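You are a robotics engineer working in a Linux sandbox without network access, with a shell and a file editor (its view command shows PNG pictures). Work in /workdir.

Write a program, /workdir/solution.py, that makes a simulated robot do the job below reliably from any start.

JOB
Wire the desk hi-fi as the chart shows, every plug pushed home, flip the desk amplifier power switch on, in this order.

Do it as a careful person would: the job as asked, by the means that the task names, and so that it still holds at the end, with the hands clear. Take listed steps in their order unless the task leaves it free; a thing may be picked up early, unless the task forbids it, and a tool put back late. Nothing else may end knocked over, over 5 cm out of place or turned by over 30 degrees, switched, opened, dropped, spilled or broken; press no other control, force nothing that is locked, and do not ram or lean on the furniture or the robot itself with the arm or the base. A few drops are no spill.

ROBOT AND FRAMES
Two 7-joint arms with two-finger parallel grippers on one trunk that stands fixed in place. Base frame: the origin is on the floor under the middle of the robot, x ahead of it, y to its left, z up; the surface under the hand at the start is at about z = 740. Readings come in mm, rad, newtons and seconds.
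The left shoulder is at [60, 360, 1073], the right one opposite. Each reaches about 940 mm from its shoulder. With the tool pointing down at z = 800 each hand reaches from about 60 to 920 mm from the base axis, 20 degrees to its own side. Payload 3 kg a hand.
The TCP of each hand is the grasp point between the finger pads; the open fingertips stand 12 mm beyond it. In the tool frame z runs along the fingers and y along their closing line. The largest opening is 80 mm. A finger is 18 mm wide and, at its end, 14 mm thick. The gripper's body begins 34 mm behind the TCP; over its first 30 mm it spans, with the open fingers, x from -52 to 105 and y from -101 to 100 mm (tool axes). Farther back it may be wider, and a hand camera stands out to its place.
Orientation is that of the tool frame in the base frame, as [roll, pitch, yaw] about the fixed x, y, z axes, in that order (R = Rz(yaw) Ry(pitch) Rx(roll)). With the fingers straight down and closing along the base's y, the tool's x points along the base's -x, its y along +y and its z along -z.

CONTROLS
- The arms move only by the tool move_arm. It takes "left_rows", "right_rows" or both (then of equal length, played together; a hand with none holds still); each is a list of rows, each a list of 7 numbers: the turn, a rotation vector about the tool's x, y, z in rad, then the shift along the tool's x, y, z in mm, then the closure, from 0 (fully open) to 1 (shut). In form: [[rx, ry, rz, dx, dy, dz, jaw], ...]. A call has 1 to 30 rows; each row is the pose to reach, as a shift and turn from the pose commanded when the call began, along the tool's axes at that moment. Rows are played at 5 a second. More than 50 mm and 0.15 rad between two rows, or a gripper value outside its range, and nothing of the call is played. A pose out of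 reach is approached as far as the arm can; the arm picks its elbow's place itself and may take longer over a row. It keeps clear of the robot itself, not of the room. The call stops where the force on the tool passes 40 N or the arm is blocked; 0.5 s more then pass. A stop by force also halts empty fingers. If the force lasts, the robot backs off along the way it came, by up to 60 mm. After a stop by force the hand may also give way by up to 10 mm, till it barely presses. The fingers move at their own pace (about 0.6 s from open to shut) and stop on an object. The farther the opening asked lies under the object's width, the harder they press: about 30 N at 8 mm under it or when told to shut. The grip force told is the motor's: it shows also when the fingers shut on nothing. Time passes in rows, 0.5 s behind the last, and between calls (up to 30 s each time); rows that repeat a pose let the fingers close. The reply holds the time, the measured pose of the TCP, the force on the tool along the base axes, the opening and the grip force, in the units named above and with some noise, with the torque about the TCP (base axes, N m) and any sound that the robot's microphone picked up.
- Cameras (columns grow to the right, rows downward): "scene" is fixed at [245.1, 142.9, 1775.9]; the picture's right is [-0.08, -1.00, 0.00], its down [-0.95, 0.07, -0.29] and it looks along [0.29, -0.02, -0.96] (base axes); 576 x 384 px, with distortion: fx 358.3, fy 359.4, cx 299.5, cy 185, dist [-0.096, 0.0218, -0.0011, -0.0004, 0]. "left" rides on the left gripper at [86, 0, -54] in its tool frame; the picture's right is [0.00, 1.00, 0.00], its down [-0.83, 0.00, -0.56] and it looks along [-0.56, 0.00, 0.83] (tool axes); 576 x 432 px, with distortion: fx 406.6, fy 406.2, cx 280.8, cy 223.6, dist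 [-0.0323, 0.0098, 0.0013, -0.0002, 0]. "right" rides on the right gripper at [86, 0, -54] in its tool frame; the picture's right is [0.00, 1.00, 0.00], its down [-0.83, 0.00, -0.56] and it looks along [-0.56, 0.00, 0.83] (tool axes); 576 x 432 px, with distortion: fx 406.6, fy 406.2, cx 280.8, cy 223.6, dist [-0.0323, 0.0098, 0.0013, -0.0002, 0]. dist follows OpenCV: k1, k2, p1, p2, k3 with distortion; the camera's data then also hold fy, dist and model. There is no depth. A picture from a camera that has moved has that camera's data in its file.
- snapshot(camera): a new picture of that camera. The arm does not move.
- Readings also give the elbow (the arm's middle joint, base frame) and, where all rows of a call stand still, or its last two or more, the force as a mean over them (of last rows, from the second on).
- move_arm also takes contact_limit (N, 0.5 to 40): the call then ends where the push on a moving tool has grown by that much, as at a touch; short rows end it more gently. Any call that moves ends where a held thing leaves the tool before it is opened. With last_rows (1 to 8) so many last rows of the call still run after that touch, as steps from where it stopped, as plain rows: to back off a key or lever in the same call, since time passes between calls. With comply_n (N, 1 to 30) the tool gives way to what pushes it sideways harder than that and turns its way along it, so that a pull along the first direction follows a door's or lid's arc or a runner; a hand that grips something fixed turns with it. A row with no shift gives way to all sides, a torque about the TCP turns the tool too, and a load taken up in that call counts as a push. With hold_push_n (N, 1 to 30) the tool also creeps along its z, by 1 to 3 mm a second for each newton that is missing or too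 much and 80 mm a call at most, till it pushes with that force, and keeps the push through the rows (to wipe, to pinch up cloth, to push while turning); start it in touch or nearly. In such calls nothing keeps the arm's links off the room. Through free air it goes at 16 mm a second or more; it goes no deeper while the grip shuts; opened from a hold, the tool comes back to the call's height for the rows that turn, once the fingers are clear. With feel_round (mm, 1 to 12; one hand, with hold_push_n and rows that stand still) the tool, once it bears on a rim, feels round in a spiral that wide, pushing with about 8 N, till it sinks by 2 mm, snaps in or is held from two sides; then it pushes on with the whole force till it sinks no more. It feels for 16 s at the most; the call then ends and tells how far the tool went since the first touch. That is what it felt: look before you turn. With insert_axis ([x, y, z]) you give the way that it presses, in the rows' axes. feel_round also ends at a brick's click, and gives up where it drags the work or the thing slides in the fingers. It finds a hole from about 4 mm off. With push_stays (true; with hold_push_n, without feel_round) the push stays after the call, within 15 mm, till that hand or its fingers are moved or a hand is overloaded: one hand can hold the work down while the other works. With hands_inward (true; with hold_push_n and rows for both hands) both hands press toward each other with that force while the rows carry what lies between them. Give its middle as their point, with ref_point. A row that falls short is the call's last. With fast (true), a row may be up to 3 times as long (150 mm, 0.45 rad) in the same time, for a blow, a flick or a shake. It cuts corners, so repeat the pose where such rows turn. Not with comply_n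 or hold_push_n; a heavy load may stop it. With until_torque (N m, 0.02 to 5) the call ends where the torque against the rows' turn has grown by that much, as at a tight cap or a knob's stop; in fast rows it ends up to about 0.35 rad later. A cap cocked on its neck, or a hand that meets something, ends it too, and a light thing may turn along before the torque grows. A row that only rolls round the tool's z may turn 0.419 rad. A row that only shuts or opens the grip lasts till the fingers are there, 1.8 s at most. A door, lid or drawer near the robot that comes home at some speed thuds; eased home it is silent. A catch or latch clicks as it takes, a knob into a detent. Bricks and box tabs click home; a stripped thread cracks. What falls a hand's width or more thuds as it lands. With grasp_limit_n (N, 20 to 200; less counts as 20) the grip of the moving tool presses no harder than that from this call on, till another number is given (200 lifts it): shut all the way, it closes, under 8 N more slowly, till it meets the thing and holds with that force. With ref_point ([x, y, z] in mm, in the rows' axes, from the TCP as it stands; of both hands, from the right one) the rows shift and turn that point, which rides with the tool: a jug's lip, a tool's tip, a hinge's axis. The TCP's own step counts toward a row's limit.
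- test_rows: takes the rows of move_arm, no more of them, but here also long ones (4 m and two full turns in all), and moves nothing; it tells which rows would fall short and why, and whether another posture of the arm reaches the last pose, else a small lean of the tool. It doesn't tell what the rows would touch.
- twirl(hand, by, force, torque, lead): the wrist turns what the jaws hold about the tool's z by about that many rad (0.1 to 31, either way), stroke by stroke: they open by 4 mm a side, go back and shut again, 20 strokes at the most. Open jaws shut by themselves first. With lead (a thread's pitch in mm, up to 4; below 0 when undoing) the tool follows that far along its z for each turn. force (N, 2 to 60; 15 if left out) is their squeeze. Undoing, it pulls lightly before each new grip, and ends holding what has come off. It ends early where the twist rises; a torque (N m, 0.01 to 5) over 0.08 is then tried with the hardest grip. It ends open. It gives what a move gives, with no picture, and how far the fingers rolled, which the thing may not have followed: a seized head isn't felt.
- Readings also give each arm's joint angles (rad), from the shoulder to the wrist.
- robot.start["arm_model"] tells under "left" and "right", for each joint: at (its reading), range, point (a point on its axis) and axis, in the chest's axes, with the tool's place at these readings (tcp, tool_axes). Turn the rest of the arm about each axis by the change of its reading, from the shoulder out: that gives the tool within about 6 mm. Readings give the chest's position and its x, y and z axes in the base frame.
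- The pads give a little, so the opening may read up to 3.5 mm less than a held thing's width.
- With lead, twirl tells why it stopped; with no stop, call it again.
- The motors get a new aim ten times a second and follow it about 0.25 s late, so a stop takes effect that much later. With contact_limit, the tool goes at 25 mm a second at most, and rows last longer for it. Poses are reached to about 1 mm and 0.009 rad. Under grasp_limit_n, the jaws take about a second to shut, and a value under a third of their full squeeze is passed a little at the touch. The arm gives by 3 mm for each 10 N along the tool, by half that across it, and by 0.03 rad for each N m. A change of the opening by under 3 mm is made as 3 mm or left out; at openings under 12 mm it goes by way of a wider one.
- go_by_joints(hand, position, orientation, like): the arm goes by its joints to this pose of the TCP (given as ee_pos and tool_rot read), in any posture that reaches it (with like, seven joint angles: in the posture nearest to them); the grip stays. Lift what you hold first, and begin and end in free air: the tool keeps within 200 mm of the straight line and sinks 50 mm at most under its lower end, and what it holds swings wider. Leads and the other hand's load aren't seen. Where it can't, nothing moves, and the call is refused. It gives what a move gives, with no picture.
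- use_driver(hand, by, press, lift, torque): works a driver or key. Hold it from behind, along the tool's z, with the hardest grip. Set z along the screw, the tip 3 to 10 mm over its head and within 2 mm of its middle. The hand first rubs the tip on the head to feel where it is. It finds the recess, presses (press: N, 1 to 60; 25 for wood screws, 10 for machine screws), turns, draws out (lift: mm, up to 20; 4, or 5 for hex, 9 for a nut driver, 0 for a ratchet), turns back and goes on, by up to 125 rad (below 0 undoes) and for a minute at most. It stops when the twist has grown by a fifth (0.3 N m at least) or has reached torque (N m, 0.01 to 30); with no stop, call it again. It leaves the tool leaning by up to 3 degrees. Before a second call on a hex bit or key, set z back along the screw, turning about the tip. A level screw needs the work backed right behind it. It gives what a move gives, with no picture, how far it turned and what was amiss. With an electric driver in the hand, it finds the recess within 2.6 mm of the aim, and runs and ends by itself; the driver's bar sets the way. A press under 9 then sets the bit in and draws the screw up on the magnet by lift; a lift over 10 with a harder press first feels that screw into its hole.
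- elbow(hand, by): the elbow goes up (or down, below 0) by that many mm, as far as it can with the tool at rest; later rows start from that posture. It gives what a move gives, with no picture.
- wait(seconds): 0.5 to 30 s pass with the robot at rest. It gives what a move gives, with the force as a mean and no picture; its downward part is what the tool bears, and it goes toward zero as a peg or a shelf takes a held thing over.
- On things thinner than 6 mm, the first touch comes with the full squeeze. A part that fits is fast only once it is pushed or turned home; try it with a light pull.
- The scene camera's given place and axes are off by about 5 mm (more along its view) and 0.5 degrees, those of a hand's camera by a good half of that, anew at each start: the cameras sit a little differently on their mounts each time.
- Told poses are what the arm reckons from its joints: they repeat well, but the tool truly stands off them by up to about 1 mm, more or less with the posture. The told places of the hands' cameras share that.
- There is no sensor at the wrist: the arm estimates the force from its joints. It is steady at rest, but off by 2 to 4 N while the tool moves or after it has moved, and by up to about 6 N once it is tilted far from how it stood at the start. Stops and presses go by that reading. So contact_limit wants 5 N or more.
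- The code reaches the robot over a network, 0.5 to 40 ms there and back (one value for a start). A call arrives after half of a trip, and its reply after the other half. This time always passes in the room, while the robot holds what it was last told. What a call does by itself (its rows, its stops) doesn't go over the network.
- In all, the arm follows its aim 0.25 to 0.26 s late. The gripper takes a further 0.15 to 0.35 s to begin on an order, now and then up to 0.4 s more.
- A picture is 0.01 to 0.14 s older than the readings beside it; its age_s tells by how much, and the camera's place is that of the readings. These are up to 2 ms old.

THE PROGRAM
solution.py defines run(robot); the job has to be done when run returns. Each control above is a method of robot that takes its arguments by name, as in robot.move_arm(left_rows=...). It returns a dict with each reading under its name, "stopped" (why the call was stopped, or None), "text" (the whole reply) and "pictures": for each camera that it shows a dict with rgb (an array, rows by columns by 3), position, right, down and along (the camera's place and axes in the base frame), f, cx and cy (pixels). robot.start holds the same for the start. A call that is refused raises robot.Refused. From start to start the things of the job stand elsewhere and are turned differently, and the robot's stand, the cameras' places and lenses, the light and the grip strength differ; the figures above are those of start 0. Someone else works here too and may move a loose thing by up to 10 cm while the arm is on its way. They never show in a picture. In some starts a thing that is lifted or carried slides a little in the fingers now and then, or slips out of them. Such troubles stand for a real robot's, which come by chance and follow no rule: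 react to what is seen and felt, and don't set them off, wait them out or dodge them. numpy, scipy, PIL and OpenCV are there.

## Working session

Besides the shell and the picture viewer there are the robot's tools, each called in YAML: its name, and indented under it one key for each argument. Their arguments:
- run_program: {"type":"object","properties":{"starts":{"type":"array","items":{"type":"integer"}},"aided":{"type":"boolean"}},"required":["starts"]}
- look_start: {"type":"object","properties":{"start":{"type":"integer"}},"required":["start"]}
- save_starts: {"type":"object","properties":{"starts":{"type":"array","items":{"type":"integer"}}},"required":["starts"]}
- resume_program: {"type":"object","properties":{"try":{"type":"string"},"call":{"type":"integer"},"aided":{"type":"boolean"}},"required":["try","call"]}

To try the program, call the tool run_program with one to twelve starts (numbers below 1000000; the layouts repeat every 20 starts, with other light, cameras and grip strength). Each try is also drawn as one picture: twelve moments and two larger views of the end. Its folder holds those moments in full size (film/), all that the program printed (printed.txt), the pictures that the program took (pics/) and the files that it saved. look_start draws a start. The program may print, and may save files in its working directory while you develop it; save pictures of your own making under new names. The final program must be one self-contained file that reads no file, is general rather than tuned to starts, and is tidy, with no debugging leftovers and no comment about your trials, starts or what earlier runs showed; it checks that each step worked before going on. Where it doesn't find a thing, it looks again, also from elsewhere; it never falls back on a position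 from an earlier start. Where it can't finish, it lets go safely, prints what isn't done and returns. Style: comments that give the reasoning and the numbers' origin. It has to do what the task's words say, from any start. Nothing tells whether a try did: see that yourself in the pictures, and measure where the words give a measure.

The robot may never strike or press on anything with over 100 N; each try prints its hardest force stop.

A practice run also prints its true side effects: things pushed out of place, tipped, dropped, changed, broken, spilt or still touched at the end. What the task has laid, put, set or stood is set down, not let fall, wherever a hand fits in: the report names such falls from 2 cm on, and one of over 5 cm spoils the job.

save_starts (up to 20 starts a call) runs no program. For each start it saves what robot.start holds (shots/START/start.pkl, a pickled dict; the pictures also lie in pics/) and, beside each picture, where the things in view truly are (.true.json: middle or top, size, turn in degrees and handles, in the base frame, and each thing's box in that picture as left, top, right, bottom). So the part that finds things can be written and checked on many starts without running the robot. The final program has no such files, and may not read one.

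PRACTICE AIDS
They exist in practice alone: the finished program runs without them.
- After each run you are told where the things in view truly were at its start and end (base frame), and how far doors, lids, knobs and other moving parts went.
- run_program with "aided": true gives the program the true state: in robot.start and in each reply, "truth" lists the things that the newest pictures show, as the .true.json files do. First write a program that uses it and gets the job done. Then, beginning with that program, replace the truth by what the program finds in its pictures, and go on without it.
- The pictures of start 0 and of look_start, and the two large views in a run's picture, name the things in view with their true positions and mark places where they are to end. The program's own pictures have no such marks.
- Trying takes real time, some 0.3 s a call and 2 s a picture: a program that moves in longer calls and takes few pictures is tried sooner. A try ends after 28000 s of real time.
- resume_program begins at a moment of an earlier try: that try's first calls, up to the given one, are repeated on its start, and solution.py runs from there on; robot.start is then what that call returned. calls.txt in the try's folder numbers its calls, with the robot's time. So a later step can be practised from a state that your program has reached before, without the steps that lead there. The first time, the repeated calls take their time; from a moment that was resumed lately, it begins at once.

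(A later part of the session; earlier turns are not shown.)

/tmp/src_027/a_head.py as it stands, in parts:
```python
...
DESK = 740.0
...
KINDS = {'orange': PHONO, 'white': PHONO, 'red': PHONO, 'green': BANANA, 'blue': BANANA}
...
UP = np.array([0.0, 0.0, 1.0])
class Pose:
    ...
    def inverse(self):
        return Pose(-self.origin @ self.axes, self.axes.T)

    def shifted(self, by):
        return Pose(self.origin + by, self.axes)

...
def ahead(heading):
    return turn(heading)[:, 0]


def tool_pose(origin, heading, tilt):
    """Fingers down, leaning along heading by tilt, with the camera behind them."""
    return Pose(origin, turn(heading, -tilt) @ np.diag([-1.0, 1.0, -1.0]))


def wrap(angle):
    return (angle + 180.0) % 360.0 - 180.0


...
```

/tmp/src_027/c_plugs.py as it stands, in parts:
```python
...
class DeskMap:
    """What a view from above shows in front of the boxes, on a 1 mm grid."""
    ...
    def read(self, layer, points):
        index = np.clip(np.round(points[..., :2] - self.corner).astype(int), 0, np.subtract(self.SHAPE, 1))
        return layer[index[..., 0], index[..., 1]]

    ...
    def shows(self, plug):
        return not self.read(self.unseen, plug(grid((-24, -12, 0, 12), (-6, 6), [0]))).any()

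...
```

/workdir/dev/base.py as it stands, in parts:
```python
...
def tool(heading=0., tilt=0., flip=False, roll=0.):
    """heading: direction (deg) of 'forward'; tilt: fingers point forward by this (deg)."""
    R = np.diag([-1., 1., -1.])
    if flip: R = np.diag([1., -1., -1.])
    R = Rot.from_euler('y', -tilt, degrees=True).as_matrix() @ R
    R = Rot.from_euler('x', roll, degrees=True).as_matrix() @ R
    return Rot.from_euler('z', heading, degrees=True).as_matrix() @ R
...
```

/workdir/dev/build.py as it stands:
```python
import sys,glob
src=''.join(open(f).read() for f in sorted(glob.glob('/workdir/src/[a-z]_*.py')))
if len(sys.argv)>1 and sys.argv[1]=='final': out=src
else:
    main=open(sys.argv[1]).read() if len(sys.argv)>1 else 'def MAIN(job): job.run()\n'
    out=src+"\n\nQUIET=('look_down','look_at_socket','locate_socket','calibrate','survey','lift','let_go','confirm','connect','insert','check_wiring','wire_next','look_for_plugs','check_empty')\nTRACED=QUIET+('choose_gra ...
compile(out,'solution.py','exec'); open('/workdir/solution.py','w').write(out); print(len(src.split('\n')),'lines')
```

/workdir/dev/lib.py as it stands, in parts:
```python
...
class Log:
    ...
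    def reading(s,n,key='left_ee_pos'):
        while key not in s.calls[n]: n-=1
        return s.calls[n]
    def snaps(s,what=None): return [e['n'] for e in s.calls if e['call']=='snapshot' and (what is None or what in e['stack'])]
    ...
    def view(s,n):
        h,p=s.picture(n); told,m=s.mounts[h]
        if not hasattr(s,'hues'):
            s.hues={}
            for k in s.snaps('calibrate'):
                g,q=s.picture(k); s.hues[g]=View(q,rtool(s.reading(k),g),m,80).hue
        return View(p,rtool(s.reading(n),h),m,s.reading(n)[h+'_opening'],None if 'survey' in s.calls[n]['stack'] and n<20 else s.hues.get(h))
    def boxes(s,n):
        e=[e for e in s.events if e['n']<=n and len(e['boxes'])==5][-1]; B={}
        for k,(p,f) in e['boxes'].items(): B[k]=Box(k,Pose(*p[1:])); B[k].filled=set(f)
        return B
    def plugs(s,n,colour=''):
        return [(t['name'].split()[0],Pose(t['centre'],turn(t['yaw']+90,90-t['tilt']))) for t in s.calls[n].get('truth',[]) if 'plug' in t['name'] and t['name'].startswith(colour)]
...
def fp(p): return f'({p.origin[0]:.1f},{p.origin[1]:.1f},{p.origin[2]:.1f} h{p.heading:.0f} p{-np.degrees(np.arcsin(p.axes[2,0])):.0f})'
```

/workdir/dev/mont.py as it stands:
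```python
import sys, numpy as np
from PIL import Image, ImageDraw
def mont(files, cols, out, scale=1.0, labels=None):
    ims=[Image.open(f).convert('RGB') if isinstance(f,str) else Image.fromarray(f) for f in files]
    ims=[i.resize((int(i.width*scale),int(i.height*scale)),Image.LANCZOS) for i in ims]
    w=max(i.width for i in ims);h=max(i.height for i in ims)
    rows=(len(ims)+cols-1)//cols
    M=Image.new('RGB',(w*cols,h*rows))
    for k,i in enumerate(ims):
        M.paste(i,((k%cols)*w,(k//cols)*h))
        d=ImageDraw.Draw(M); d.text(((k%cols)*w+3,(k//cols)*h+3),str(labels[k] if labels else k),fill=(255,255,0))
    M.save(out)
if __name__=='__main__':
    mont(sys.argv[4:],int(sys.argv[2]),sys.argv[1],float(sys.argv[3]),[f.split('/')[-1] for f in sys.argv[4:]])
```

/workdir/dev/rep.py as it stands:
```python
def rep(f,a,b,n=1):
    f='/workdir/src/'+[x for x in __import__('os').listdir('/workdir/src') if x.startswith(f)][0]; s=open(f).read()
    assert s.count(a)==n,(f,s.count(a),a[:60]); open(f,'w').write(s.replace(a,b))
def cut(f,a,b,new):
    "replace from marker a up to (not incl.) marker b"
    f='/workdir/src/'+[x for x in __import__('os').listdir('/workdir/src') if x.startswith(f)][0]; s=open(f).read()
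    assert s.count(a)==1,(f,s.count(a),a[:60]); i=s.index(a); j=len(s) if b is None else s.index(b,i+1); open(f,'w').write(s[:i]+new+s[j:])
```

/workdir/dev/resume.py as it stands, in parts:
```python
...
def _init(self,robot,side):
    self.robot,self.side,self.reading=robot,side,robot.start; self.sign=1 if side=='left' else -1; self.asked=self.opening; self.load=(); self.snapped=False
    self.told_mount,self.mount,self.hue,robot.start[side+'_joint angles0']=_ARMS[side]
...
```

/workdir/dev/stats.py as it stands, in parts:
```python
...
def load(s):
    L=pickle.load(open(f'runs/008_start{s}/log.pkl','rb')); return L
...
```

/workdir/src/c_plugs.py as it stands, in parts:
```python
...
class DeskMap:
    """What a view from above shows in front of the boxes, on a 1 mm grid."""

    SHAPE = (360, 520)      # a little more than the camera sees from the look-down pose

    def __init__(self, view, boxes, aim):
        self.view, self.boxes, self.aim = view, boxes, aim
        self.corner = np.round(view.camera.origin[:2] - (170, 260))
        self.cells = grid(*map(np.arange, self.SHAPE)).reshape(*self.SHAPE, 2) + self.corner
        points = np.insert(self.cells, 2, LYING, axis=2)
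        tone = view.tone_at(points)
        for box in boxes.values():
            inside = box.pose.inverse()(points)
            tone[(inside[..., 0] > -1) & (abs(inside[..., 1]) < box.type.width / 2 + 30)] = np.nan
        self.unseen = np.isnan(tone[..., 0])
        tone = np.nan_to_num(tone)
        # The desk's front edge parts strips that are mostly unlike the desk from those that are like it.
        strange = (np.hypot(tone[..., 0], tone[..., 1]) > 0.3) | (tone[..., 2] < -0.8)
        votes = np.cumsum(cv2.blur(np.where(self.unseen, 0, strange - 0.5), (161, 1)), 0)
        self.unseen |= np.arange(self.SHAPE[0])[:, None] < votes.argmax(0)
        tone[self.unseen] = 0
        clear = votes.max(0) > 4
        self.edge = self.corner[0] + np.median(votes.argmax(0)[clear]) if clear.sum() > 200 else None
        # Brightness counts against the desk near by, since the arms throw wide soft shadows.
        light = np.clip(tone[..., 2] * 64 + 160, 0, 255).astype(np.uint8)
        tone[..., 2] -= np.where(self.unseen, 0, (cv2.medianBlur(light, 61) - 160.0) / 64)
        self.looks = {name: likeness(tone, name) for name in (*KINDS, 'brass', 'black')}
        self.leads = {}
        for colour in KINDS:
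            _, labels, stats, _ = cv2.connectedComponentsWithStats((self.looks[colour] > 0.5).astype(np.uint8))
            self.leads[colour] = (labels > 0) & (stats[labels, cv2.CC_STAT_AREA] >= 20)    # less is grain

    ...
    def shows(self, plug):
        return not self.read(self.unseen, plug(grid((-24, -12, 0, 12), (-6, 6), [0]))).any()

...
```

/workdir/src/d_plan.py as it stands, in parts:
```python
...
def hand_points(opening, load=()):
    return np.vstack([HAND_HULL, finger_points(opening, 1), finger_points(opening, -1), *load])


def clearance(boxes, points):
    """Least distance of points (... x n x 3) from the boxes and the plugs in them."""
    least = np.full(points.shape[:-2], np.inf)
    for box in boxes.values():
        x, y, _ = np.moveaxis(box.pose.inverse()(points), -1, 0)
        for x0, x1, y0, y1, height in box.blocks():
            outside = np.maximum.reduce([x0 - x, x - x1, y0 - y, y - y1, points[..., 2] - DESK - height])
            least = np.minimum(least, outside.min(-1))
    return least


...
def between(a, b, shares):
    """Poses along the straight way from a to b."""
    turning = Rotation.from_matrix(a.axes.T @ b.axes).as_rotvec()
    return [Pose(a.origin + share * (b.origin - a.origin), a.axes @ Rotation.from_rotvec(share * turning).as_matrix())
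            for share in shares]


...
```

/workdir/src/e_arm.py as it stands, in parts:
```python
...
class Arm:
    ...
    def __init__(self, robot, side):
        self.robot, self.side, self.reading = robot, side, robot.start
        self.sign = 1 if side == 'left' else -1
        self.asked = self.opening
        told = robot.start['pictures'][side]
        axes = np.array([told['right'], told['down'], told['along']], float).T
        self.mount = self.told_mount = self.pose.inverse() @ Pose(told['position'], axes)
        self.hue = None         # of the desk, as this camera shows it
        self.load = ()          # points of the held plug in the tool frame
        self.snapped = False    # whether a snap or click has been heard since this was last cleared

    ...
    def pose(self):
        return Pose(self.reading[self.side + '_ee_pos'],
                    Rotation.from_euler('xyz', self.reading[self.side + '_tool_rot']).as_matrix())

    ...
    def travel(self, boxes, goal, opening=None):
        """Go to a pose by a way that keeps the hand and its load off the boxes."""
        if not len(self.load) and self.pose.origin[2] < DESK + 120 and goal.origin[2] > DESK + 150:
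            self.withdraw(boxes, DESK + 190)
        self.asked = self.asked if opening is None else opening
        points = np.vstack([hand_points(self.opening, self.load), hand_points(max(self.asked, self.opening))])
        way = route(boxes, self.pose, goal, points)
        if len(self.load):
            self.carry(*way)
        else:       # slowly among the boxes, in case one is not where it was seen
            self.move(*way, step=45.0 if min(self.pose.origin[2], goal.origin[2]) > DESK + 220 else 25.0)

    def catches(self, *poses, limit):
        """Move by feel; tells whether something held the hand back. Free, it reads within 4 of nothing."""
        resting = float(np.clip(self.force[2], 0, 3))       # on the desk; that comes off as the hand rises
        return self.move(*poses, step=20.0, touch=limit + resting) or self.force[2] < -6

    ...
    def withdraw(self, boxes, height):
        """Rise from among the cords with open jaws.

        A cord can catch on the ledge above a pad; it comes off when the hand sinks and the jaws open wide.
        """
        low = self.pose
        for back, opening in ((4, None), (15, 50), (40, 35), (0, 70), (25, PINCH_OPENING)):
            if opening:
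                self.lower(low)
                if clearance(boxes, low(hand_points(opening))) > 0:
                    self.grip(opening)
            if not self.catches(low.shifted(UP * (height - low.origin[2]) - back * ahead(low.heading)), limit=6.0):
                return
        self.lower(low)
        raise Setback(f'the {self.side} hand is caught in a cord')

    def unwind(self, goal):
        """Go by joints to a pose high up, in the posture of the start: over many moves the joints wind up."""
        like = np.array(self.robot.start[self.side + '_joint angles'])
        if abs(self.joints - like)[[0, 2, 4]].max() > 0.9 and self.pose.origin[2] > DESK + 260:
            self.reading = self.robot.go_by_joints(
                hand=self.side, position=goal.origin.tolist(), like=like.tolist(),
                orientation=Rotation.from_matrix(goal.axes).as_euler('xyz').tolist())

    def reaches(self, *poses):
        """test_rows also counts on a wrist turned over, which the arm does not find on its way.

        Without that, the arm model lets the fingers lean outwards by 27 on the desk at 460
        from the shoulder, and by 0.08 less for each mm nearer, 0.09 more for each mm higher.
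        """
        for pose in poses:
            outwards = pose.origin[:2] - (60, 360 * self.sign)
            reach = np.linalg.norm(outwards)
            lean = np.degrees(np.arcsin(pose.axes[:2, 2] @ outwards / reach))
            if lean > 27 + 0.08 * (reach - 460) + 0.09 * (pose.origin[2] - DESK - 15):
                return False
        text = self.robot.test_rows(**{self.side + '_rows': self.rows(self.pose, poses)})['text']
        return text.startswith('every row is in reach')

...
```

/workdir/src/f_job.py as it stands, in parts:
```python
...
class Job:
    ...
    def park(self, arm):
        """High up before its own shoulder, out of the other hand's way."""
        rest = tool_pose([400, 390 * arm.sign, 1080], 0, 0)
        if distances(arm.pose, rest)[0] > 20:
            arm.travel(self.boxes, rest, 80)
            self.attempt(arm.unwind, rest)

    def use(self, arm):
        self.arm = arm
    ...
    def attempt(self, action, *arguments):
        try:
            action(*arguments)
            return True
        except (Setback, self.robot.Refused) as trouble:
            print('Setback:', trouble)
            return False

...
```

resume_program:
  try: "028_start44"
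  call: 388
  aided: true

```text
start 44: the program ran to its end; ended at 655 s after 22 calls; force stops 0; side effects: none; picture: runs/029_start44/film.png
truly, at the start (base frame, mm): orange digital lead middle [409.0, 218.0, 743.0]; orange phono plug middle [480.0, 282.0, 747.0], turned -79.0 degrees; orange phono plug middle [499.0, 184.0, 747.0], turned -79.0 degrees; white signal lead middle [387.0, 70.0, 743.0]; white phono plug middle [449.0, 140.0, 747.0], turned -70.0 degrees; white phono plug middle [480.0, 56.0, 747.0], turned -70.0 degrees; red signal lead middle [398.0, -136.0, 743.0]; red phono plug middle [447.0, -56.0, 747.0], turned -60.0 degrees; red phono plug middle [492.0, -134.0, 747.0], turned -60.0 degrees; blue speaker lead middle [343.0, 65.0, 743.0]; blue banana plug middle [501.0, -211.0, 747.0], turned -88.0 degrees; green speaker lead middle [395.0, -324.0, 743.0]; green banana plug middle [500.0, -276.0, 747.0], turned -97.0 degrees; green banana plug middle [486.0, -395.0, 747.0], turned -97.0 degrees; desk amplifier power switch middle [623.0, -225.0, 820.0], turned to -0.0 degrees (shut 0.0, open 36.0); desk disc player middle [674.0, 245.0, 774.0], turned -90.0 degrees
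truly, at the end (base frame, mm): orange digital lead middle [502.0, 165.0, 765.0]; orange phono plug middle [582.0, 210.0, 776.0], turned -90.0 degrees; orange phono plug middle [584.0, 122.0, 775.0], turned -89.0 degrees; white signal lead middle [503.0, 19.0, 762.0]; white phono plug middle [583.0, 76.0, 775.0], turned -90.0 degrees; white phono plug middle [583.0, -35.0, 775.0], turned -91.0 degrees; red signal lead middle [503.0, -21.0, 765.0]; red phono plug middle [584.0, 34.0, 776.0], turned -90.0 degrees; red phono plug middle [583.0, -77.0, 776.0], turned -89.0 degrees; blue speaker lead middle [423.0, 111.0, 750.0]; blue banana plug middle [579.0, 399.0, 776.0], turned -91.0 degrees; blue banana plug middle [587.0, -145.0, 776.0], turned -90.0 degrees; green speaker lead middle [437.0, -322.0, 754.0]; green banana plug middle [499.0, -275.0, 747.0], turned -100.0 degrees; green banana plug middle [565.0, -348.0, 776.0], turned -89.0 degrees; desk amplifier power switch middle [623.0, -225.0, 820.0], turned to -0.0 degrees (shut 0.0, open 36.0)
truly, parts that move: desk amplifier power switch turns from 0 (shut) to 36 (open) degrees: -0 at the start, -0 to -0 on the way, -0 at the end
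 2.18 -0.79 -1.96  2.35 -0.9   0.93  0.91] E [ 264. -517. 1273.] [ 0. -0.  1.] None
elbow 614.6 [ 488.  -220.6  821.2] [-3.141 -0.207 -3.14 ] q [ 2.61 -0.41 -2.36  2.41 -0.38  0.68  0.56] E [ 244. -401. 1340.] [ 1. -1. -1.] None
    []
hover 616.8 [ 454.1 -221.2  807.4] [ 3.142  0.365 -2.951] q [ 2.62 -0.36 -2.5   2.55 -2.    0.18  1.83] E [ 235. -403. 1345.] [0. 1. 1.] None
withdraw 622.9 [ 450.4 -221.8  930.7] [ 3.141  0.359 -2.951] q [ 1.34 -0.44 -1.18  2.78 -1.21  0.4   1.03] E [ 110. -480. 1373.] [-1.  1. -1.] None
elbow 624.5 [ 449.9 -221.6  930.6] [-3.141  0.367 -2.949] q [ 0.72 -0.23 -0.52  2.85 -0.74  0.17  0.71] E [  86. -392. 1397.] [-0.  1.  1.] None
    []
park 628.0 [ 400.4 -390.6 1080.1] [ 3.138e+00 -3.000e-03  3.141e+00] q [ 0.6  -0.8  -0.6   2.64 -0.44  1.24  0.3 ] E [ -63. -500. 1341.] [ 0.  0. -0.] None
elbow 629.3 [ 400.5 -390.1 1079.8] [ 3.138e+00 -3.000e-03  3.141e+00] q [ 0.22 -0.69 -0.28  2.66 -0.19  1.16  0.08] E [ -71. -412. 1368.] [1. 1. 1.] None
    []
socket 634.0 [ 538.4 -222.2  835.5] [-3.136  0.138  3.138] q [ 0.42  0.27 -0.13  2.49 -0.04  0.25  0.34] E [ 214. -303. 1355.] [-1.  1.  0.] None
hover 635.8 [ 484.8 -273.   808. ] [3.14  0.473 2.97 ] q [ 0.99  0.45 -0.69  2.79 -0.08 -0.42  0.65] E [ 211. -227. 1330.] [-0.  2.  1.] None
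elbow 636.9 [ 484.6 -273.   807.8] [3.14  0.471 2.971] q [ 0.78  0.4  -0.42  2.79  0.24 -0.42  0.36] E [ 220. -248. 1335.] [0. 3. 0.] None
    []
hold 639.2 [ 488.3 -220.8  821.4] [ 3.139 -0.209  3.141] q [ 0.65  0.3  -0.33  2.41  0.27  0.66  0.09] E [ 210. -280. 1352.] [0. 0. 1.] None
elbow 640.1 [ 488.3 -220.8  821.4] [ 3.139 -0.209  3.141] q [ 0.65  0.3  -0.33  2.41  0.27  0.66  0.09] E [ 210. -280. 1352.] [0. 0. 1.] None
    []
hover 642.2 [ 454.1 -220.9  808.1] [-3.138  0.368 -2.948] q [ 0.39  0.3   0.06  2.81  0.33 -0.34 -0.08] E [ 217. -290. 1351.] [-0. -0.  0.] None
withdraw 648.9 [ 450.3 -222.4  929.8] [-3.14   0.367 -2.95 ] q [ 1.37 -0.47 -1.22  2.78 -1.26  0.43  1.06] E [ 113. -490. 1368.] [0. 1. 0.] None
elbow 650.2 [ 450.1 -222.3  929.8] [-3.141  0.367 -2.95 ] q [ 1.03 -0.28 -0.86  2.82 -0.97  0.24  0.88] E [  96. -422. 1392.] [0. 1. 1.] None
    []
park 653.7 [ 400.3 -390.3 1080.2] [-3.139e+00 -2.000e-03 -3.140e+00] q [ 0.78 -0.91 -0.74  2.63 -0.58  1.32  0.43] E [ -52. -548. 1315.] [-0.  1. -0.] None
elbow 655.3 [ 400.  -389.4 1080.1] [ 3.141  0.    -3.142] q [ 0.14 -0.68 -0.21  2.66 -0.14  1.15  0.04] E [ -72. -396. 1370.] [ 0.  1. -0.] None
    []
calls 22 robot time 655.3 real 38
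```

```bash
cd /workdir; head -12 runs/029_start44/printed.txt; python3 - <<'EOF'
import pickle
L=pickle.load(open('/workdir/runs/029_start44/log.pkl','rb'))
for e in L:
    if e.get('call')=='elbow': print([l for l in e['text'].split('\n') if not l.startswith(('left_','right_','chest'))])
s=pickle.load(open('/workdir/shots/0/start.pkl','rb'))
m=s['arm_model']['right']
for k in m: print(k,m[k])
EOF
```

```text
start 602.5 [ 517.6 -276.1  969.9] [ 3.138 -0.491 -3.14 ] q [ 2.02 -1.26 -1.49  2.   -0.87  1.82  0.92] E [ 263. -594. 1176.] [ 2. -1.  0.] None
elbow 605.0 [ 517.6 -275.3  970.4] [ 3.137 -0.487 -3.138] q [ 2.76 -0.19 -2.59  2.09 -0.01  1.37  0.19] E [ 195. -367. 1370.] [-0.  0. -0.] None
    []
elbow 605.8 [ 517.7 -275.8  970. ] [ 3.136 -0.489 -3.138] q [ 2.76 -0.19 -2.59  2.09 -0.01  1.37  0.19] E [ 196. -368. 1370.] [ 1. -1. -0.] None
    []
socket 608.4 [ 538.3 -221.5  835.4] [-3.136  0.136 -3.141] q [ 2.58 -0.4  -2.39  2.43 -0.84  0.4   0.91] E [ 242. -408. 1340.] [-1. -0.  0.] None
hover 610.1 [ 484.7 -273.   807.7] [3.137 0.475 2.962] q [ 2.17 -0.51 -2.14  2.58 -2.06  0.5   2.05] E [ 227. -480. 1327.] [-0.  1.  1.] None
elbow 610.9 [ 484.8 -272.9  807.7] [3.137 0.475 2.962] q [ 2.18 -0.51 -2.14  2.58 -2.06  0.5   2.05] E [ 227. -480. 1327.] [-1.  1.  1.] None
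    []
hold 613.2 [ 487.8 -220.8  820.9] [-3.14  -0.209 -3.142] q [ 2.18 -0.79 -1.96  2.35 -0.9   0.93  0.91] E [ 264. -517. 1273.] [ 0. -0.  1.] None
elbow 614.6 [ 488.  -220.6  821.2] [-3.141 -0.207 -3.14 ] q [ 2.61 -0.41 -2.36  2.41 -0.38  0.68  0.56] E [ 244. -401. 1340.] [ 1. -1. -1.] None
    []
['time: 605.0', 'right hand out of reach, approached as far as the arm can: row 1']
['time: 605.8', 'right hand out of reach, approached as far as the arm can: row 1']
['time: 610.9', 'right hand out of reach, approached as far as the arm can: row 1']
['time: 614.6', 'right hand out of reach, approached as far as the arm can: row 1']
['time: 624.5', 'right hand out of reach, approached as far as the arm can: row 1']
['time: 629.3', 'right hand out of reach, approached as far as the arm can: row 1']
['time: 636.9', 'right hand out of reach, approached as far as the arm can: row 1']
['time: 640.1', 'right hand out of reach, approached as far as the arm can: row 1']
['time: 650.2', 'right hand out of reach, approached as far as the arm can: row 1']
['time: 655.3', 'right hand out of reach, approached as far as the arm can: row 1']
at [0.25412, -0.20298, 0.10821, 2.09614, 0.02304, 1.24756, 0.35256]
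range [[-2.86234, 2.86234], [-1.72788, 1.72788], [-2.86234, 2.86234], [0.10472, 3.03687], [-2.86234, 2.86234], [-0.57596, 3.12414], [-3.64774, 2.07694]]
point [[60.0, -360.0, 0.0], [60.0, -360.0, 0.0], [-1.7, -376.0, 309.5], [73.9, -347.2, 326.0], [439.5, -210.5, 282.2], [439.5, -210.5, 282.2], [522.0, -180.1, 175.2]]
axis [[0.0, 0.0, 1.0], [-0.2515, 0.9679, 0.0], [-0.1951, -0.0507, 0.9795], [-0.3524, 0.9356, -0.0218], [0.8897, 0.3277, -0.3178], [-0.3456, 0.9384, 0.0001], [-0.0002, 0.0, -1.0]]
slides [False, False, False, False, False, False, False]
tcp [522.0, -180.1, 75.2]
tool_axes [[-1.0, -0.0003, 0.0002], [-0.0003, 1.0, 0.0], [-0.0002, 0.0, -1.0]]
```

```bash
cd /workdir; cat > /tmp/p13.py <<'EOF'
exec(open('/workdir/dev/rep.py').read())
# elbows
rep('e',"""        self.asked = self.asked if opening is None else opening
        points = np.vstack(""","""        self.raise_elbow()
        self.asked = self.asked if opening is None else opening
        points = np.vstack(""")
rep('e',"""            if not self.catches(low.shifted(UP * (height - low.origin[2]) - back * ahead(low.heading)), limit=6.0):
                return
""","""            high = low.shifted(UP * (height - low.origin[2]) - back * ahead(low.heading))
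            # Leaning high up near the shoulder, the arm folds to its limit and swings its elbow out.
            upright = tool_pose(high.origin, low.heading, 5)
            way = np.array([pose(hand_points(self.opening)) for pose in between(low, upright, np.linspace(0.1, 1, 10))])
            if not self.catches(upright if height > DESK + 150 and clearance(boxes, way).min() > 10 else high, limit=6.0):
                return
""")
rep('e',"""    def unwind(self, goal):
""","""    def raise_elbow(self):
        \"\"\"Left alone, the elbow drifts outwards from move to move, and a wall stands 420 beside a speaker.\"\"\"
        x, y = self.pose.origin[:2] - self.shoulder
        if abs((self.reading[self.side + '_elbow'][:2] - self.shoulder) @ [-y, x]) > 80 * np.hypot(x, y):
            self.reading = self.robot.elbow(hand=self.side, by=300)

    def unwind(self, goal):
""")
rep('e',"""        self.sign = 1 if side == 'left' else -1
""","""        self.sign = 1 if side == 'left' else -1
        self.shoulder = np.add(robot.start['chest position'], robot.start['arm_model'][side]['point'][0])[:2]
""")
rep('e',"outwards = pose.origin[:2] - (60, 360 * self.sign)","outwards = pose.origin[:2] - self.shoulder")
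rep('f',"""            self.attempt(arm.unwind, rest)
""","""            self.attempt(arm.unwind, rest)
            arm.raise_elbow()
""")
# map
rep('c',"""        for box in boxes.values():
            inside = box.pose.inverse()(points)
            tone[(inside[..., 0] > -1) & (abs(inside[..., 1]) < box.type.width / 2 + 30)] = np.nan
        self.unseen = np.isnan(tone[..., 0])
""","""        tone[[0, -1]] = tone[:, [0, -1]] = np.nan       # what lies off the map is read at its rim
        self.out_of_sight = np.isnan(tone[..., 0])
        for box in boxes.values():
            inside = box.pose.inverse()(points)
            tone[(inside[..., 0] > -1) & (abs(inside[..., 1]) < box.type.width / 2 + 30)] = np.nan
        self.unseen = np.isnan(tone[..., 0])
""")
rep('c',"""        self.unseen |= np.arange(self.SHAPE[0])[:, None] < votes.argmax(0)
""","""        self.out_of_sight |= np.arange(self.SHAPE[0])[:, None] < votes.argmax(0)
        self.unseen |= self.out_of_sight
""")
rep('c',"return not self.read(self.unseen, plug(","return not self.read(self.out_of_sight, plug(")
rep('c',"# a little more than the camera sees from the look-down pose","# about what the camera sees from the look-down pose")
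EOF
python3 /tmp/p13.py; sed -i "s/self.sign=1 if side=='left' else -1;/self.sign=1 if side=='left' else -1; self.shoulder=np.array([60,360*self.sign]);/" dev/resume.py
python3 - <<'EOF'
import pickle
s=pickle.load(open('/workdir/shots/0/start.pkl','rb')); print([k for k in s]); print(s['chest position'],s['arm_model']['left']['point'][0], type(s['left_elbow']))
EOF
cat > /tmp/det.py <<'EOF'
import sys,os
exec(open('/workdir/dev/lib.py').read())
from multiprocessing import Pool
def job(r):
    L=Log(r[5:]); out=[]; tot=0
    N=L.snaps('look_down'); N=[n for n in N if n<520][::2]
    for n in N:
        B=L.boxes(n); v=L.view(n); d=DeskMap(v,B,v.tool.origin)
        for c in KINDS:
            if sum(c in b.filled for b in B.values())==2: continue
            T=[p for _,p in L.plugs(n,c) if p.origin[2]<770]; S=d.plugs(c)
            for p in S:
                tot+=1
                e=min([(np.linalg.norm((p.origin-t.origin)[:2]),abs(wrap(p.heading-t.heading))) for t in T] or [(999,0)])
                if e[0]>8 or e[1]>15: out.append(f'#{n} FALSE {c} {fp(p)} {np.round(e)}')
            for t in T:
                if d.shows(t) and not any(np.linalg.norm((p.origin-t.origin)[:2])<8 for p in S): out.append(f'#{n} miss {c} {fp(t)}')
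    return r[5:],tot,out
if __name__=='__main__':
    R=[r for r in sorted(sum([glob.glob('runs/'+a) for a in sys.argv[1:]],[])) if os.path.exists(r+'/log.pkl')]
    for r,t,o in Pool(2).imap(job,R): print(r,t,o[:6],len(o),flush=True)
EOF
timeout 550 python3 /tmp/det.py '028_*' '027_*'
```

```text
['stopped', 'text', 'time', 'left_ee_pos', 'left_tool_rot', 'left_ft_force', 'left_wrist_torque', 'left_opening', 'left_grasp_force', 'left_joint angles', 'left_elbow', 'right_ee_pos', 'right_tool_rot', 'right_ft_force', 'right_wrist_torque', 'right_opening', 'right_grasp_force', 'right_joint angles', 'right_elbow', 'chest position', 'chest axes', 'pictures', 'arm_model']
[-0.1, -0.1, 1073.1] [60.0, 360.0, 0.0] <class 'list'>
027_start20 60 [] 0
027_start22 32 ['#162 FALSE green (730.5,-124.8,747.0 h35 p-0) [139.  47.]'] 1
027_start24 21 [] 0
027_start26 25 [] 0
027_start29 39 [] 0
027_start30 39 [] 0
027_start31 26 [] 0
027_start32 22 [] 0
027_start36 27 [] 0
027_start37 137 ['#116 miss white (604.0,85.0,747.0 h17 p-0)', '#123 miss white (604.0,85.0,747.0 h17 p-0)', '#167 miss white (604.0,85.0,747.0 h17 p-0)', '#175 miss white (604.0,85.0,747.0 h17 p-0)', '#248 miss white (604.0,85.0,747.0 h17 p-0)', '#344 miss white (604.0,85.0,747.0 h17 p-0)'] 9
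027_start39 34 [] 0
027_start56 22 [] 0
028_start40 61 [] 0
028_start41 36 ['#461 miss white (462.0,123.0,747.0 h-56 p0)'] 1
028_start43 22 [] 0
028_start44 28 [] 0
028_start45 31 [] 0
028_start47 99 ['#26 miss blue (507.0,407.0,747.0 h6 p-0)'] 1
028_start48 25 [] 0
028_start57 38 ['#162 miss white (604.0,85.0,747.0 h17 p-0)'] 1
```

```bash
cd /workdir; ls; wc -l src/*.py; ls runs | tail -30; cat dev/build.py
```

```text
dev
pics
runs
shots
solution.py
src
src_v11
start0
view
  160 src/a_head.py
  290 src/b_see.py
  236 src/c_plugs.py
  307 src/d_plan.py
  232 src/e_arm.py
  546 src/f_job.py
 1771 total
021_start34
021_start35
021_start36
021_start38
022_start36
023_start36
024_start36
025_start20
026_start36
027_start20
027_start22
027_start24
027_start26
027_start29
027_start30
027_start31
027_start32
027_start36
027_start37
027_start39
027_start56
028_start40
028_start41
028_start43
028_start44
028_start45
028_start47
028_start48
028_start57
029_start44
import sys,glob
src=''.join(open(f).read() for f in sorted(glob.glob('/workdir/src/[a-z]_*.py')))
if len(sys.argv)>1 and sys.argv[1]=='final': out=src
else:
    main=open(sys.argv[1]).read() if len(sys.argv)>1 else 'def MAIN(job): job.run()\n'
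    out=src+"\n\nQUIET=('look_down','look_at_socket','locate_socket','calibrate','survey','lift','let_go','confirm','connect','insert','check_wiring','wire_next','look_for_plugs','check_empty')\nTRACED=QUIET+('choose_grasp','take','set_down','measure_hold','feel_in','locate_plug','flip_switch','press_home','lamp_is_lit','get_clear','drag','recover_plugs')\n"+main+open('/workdir/dev/wrap.py').read()
compile(out,'solution.py','exec'); open('/workdir/solution.py','w').write(out); print(len(src.split('\n')),'lines')
```

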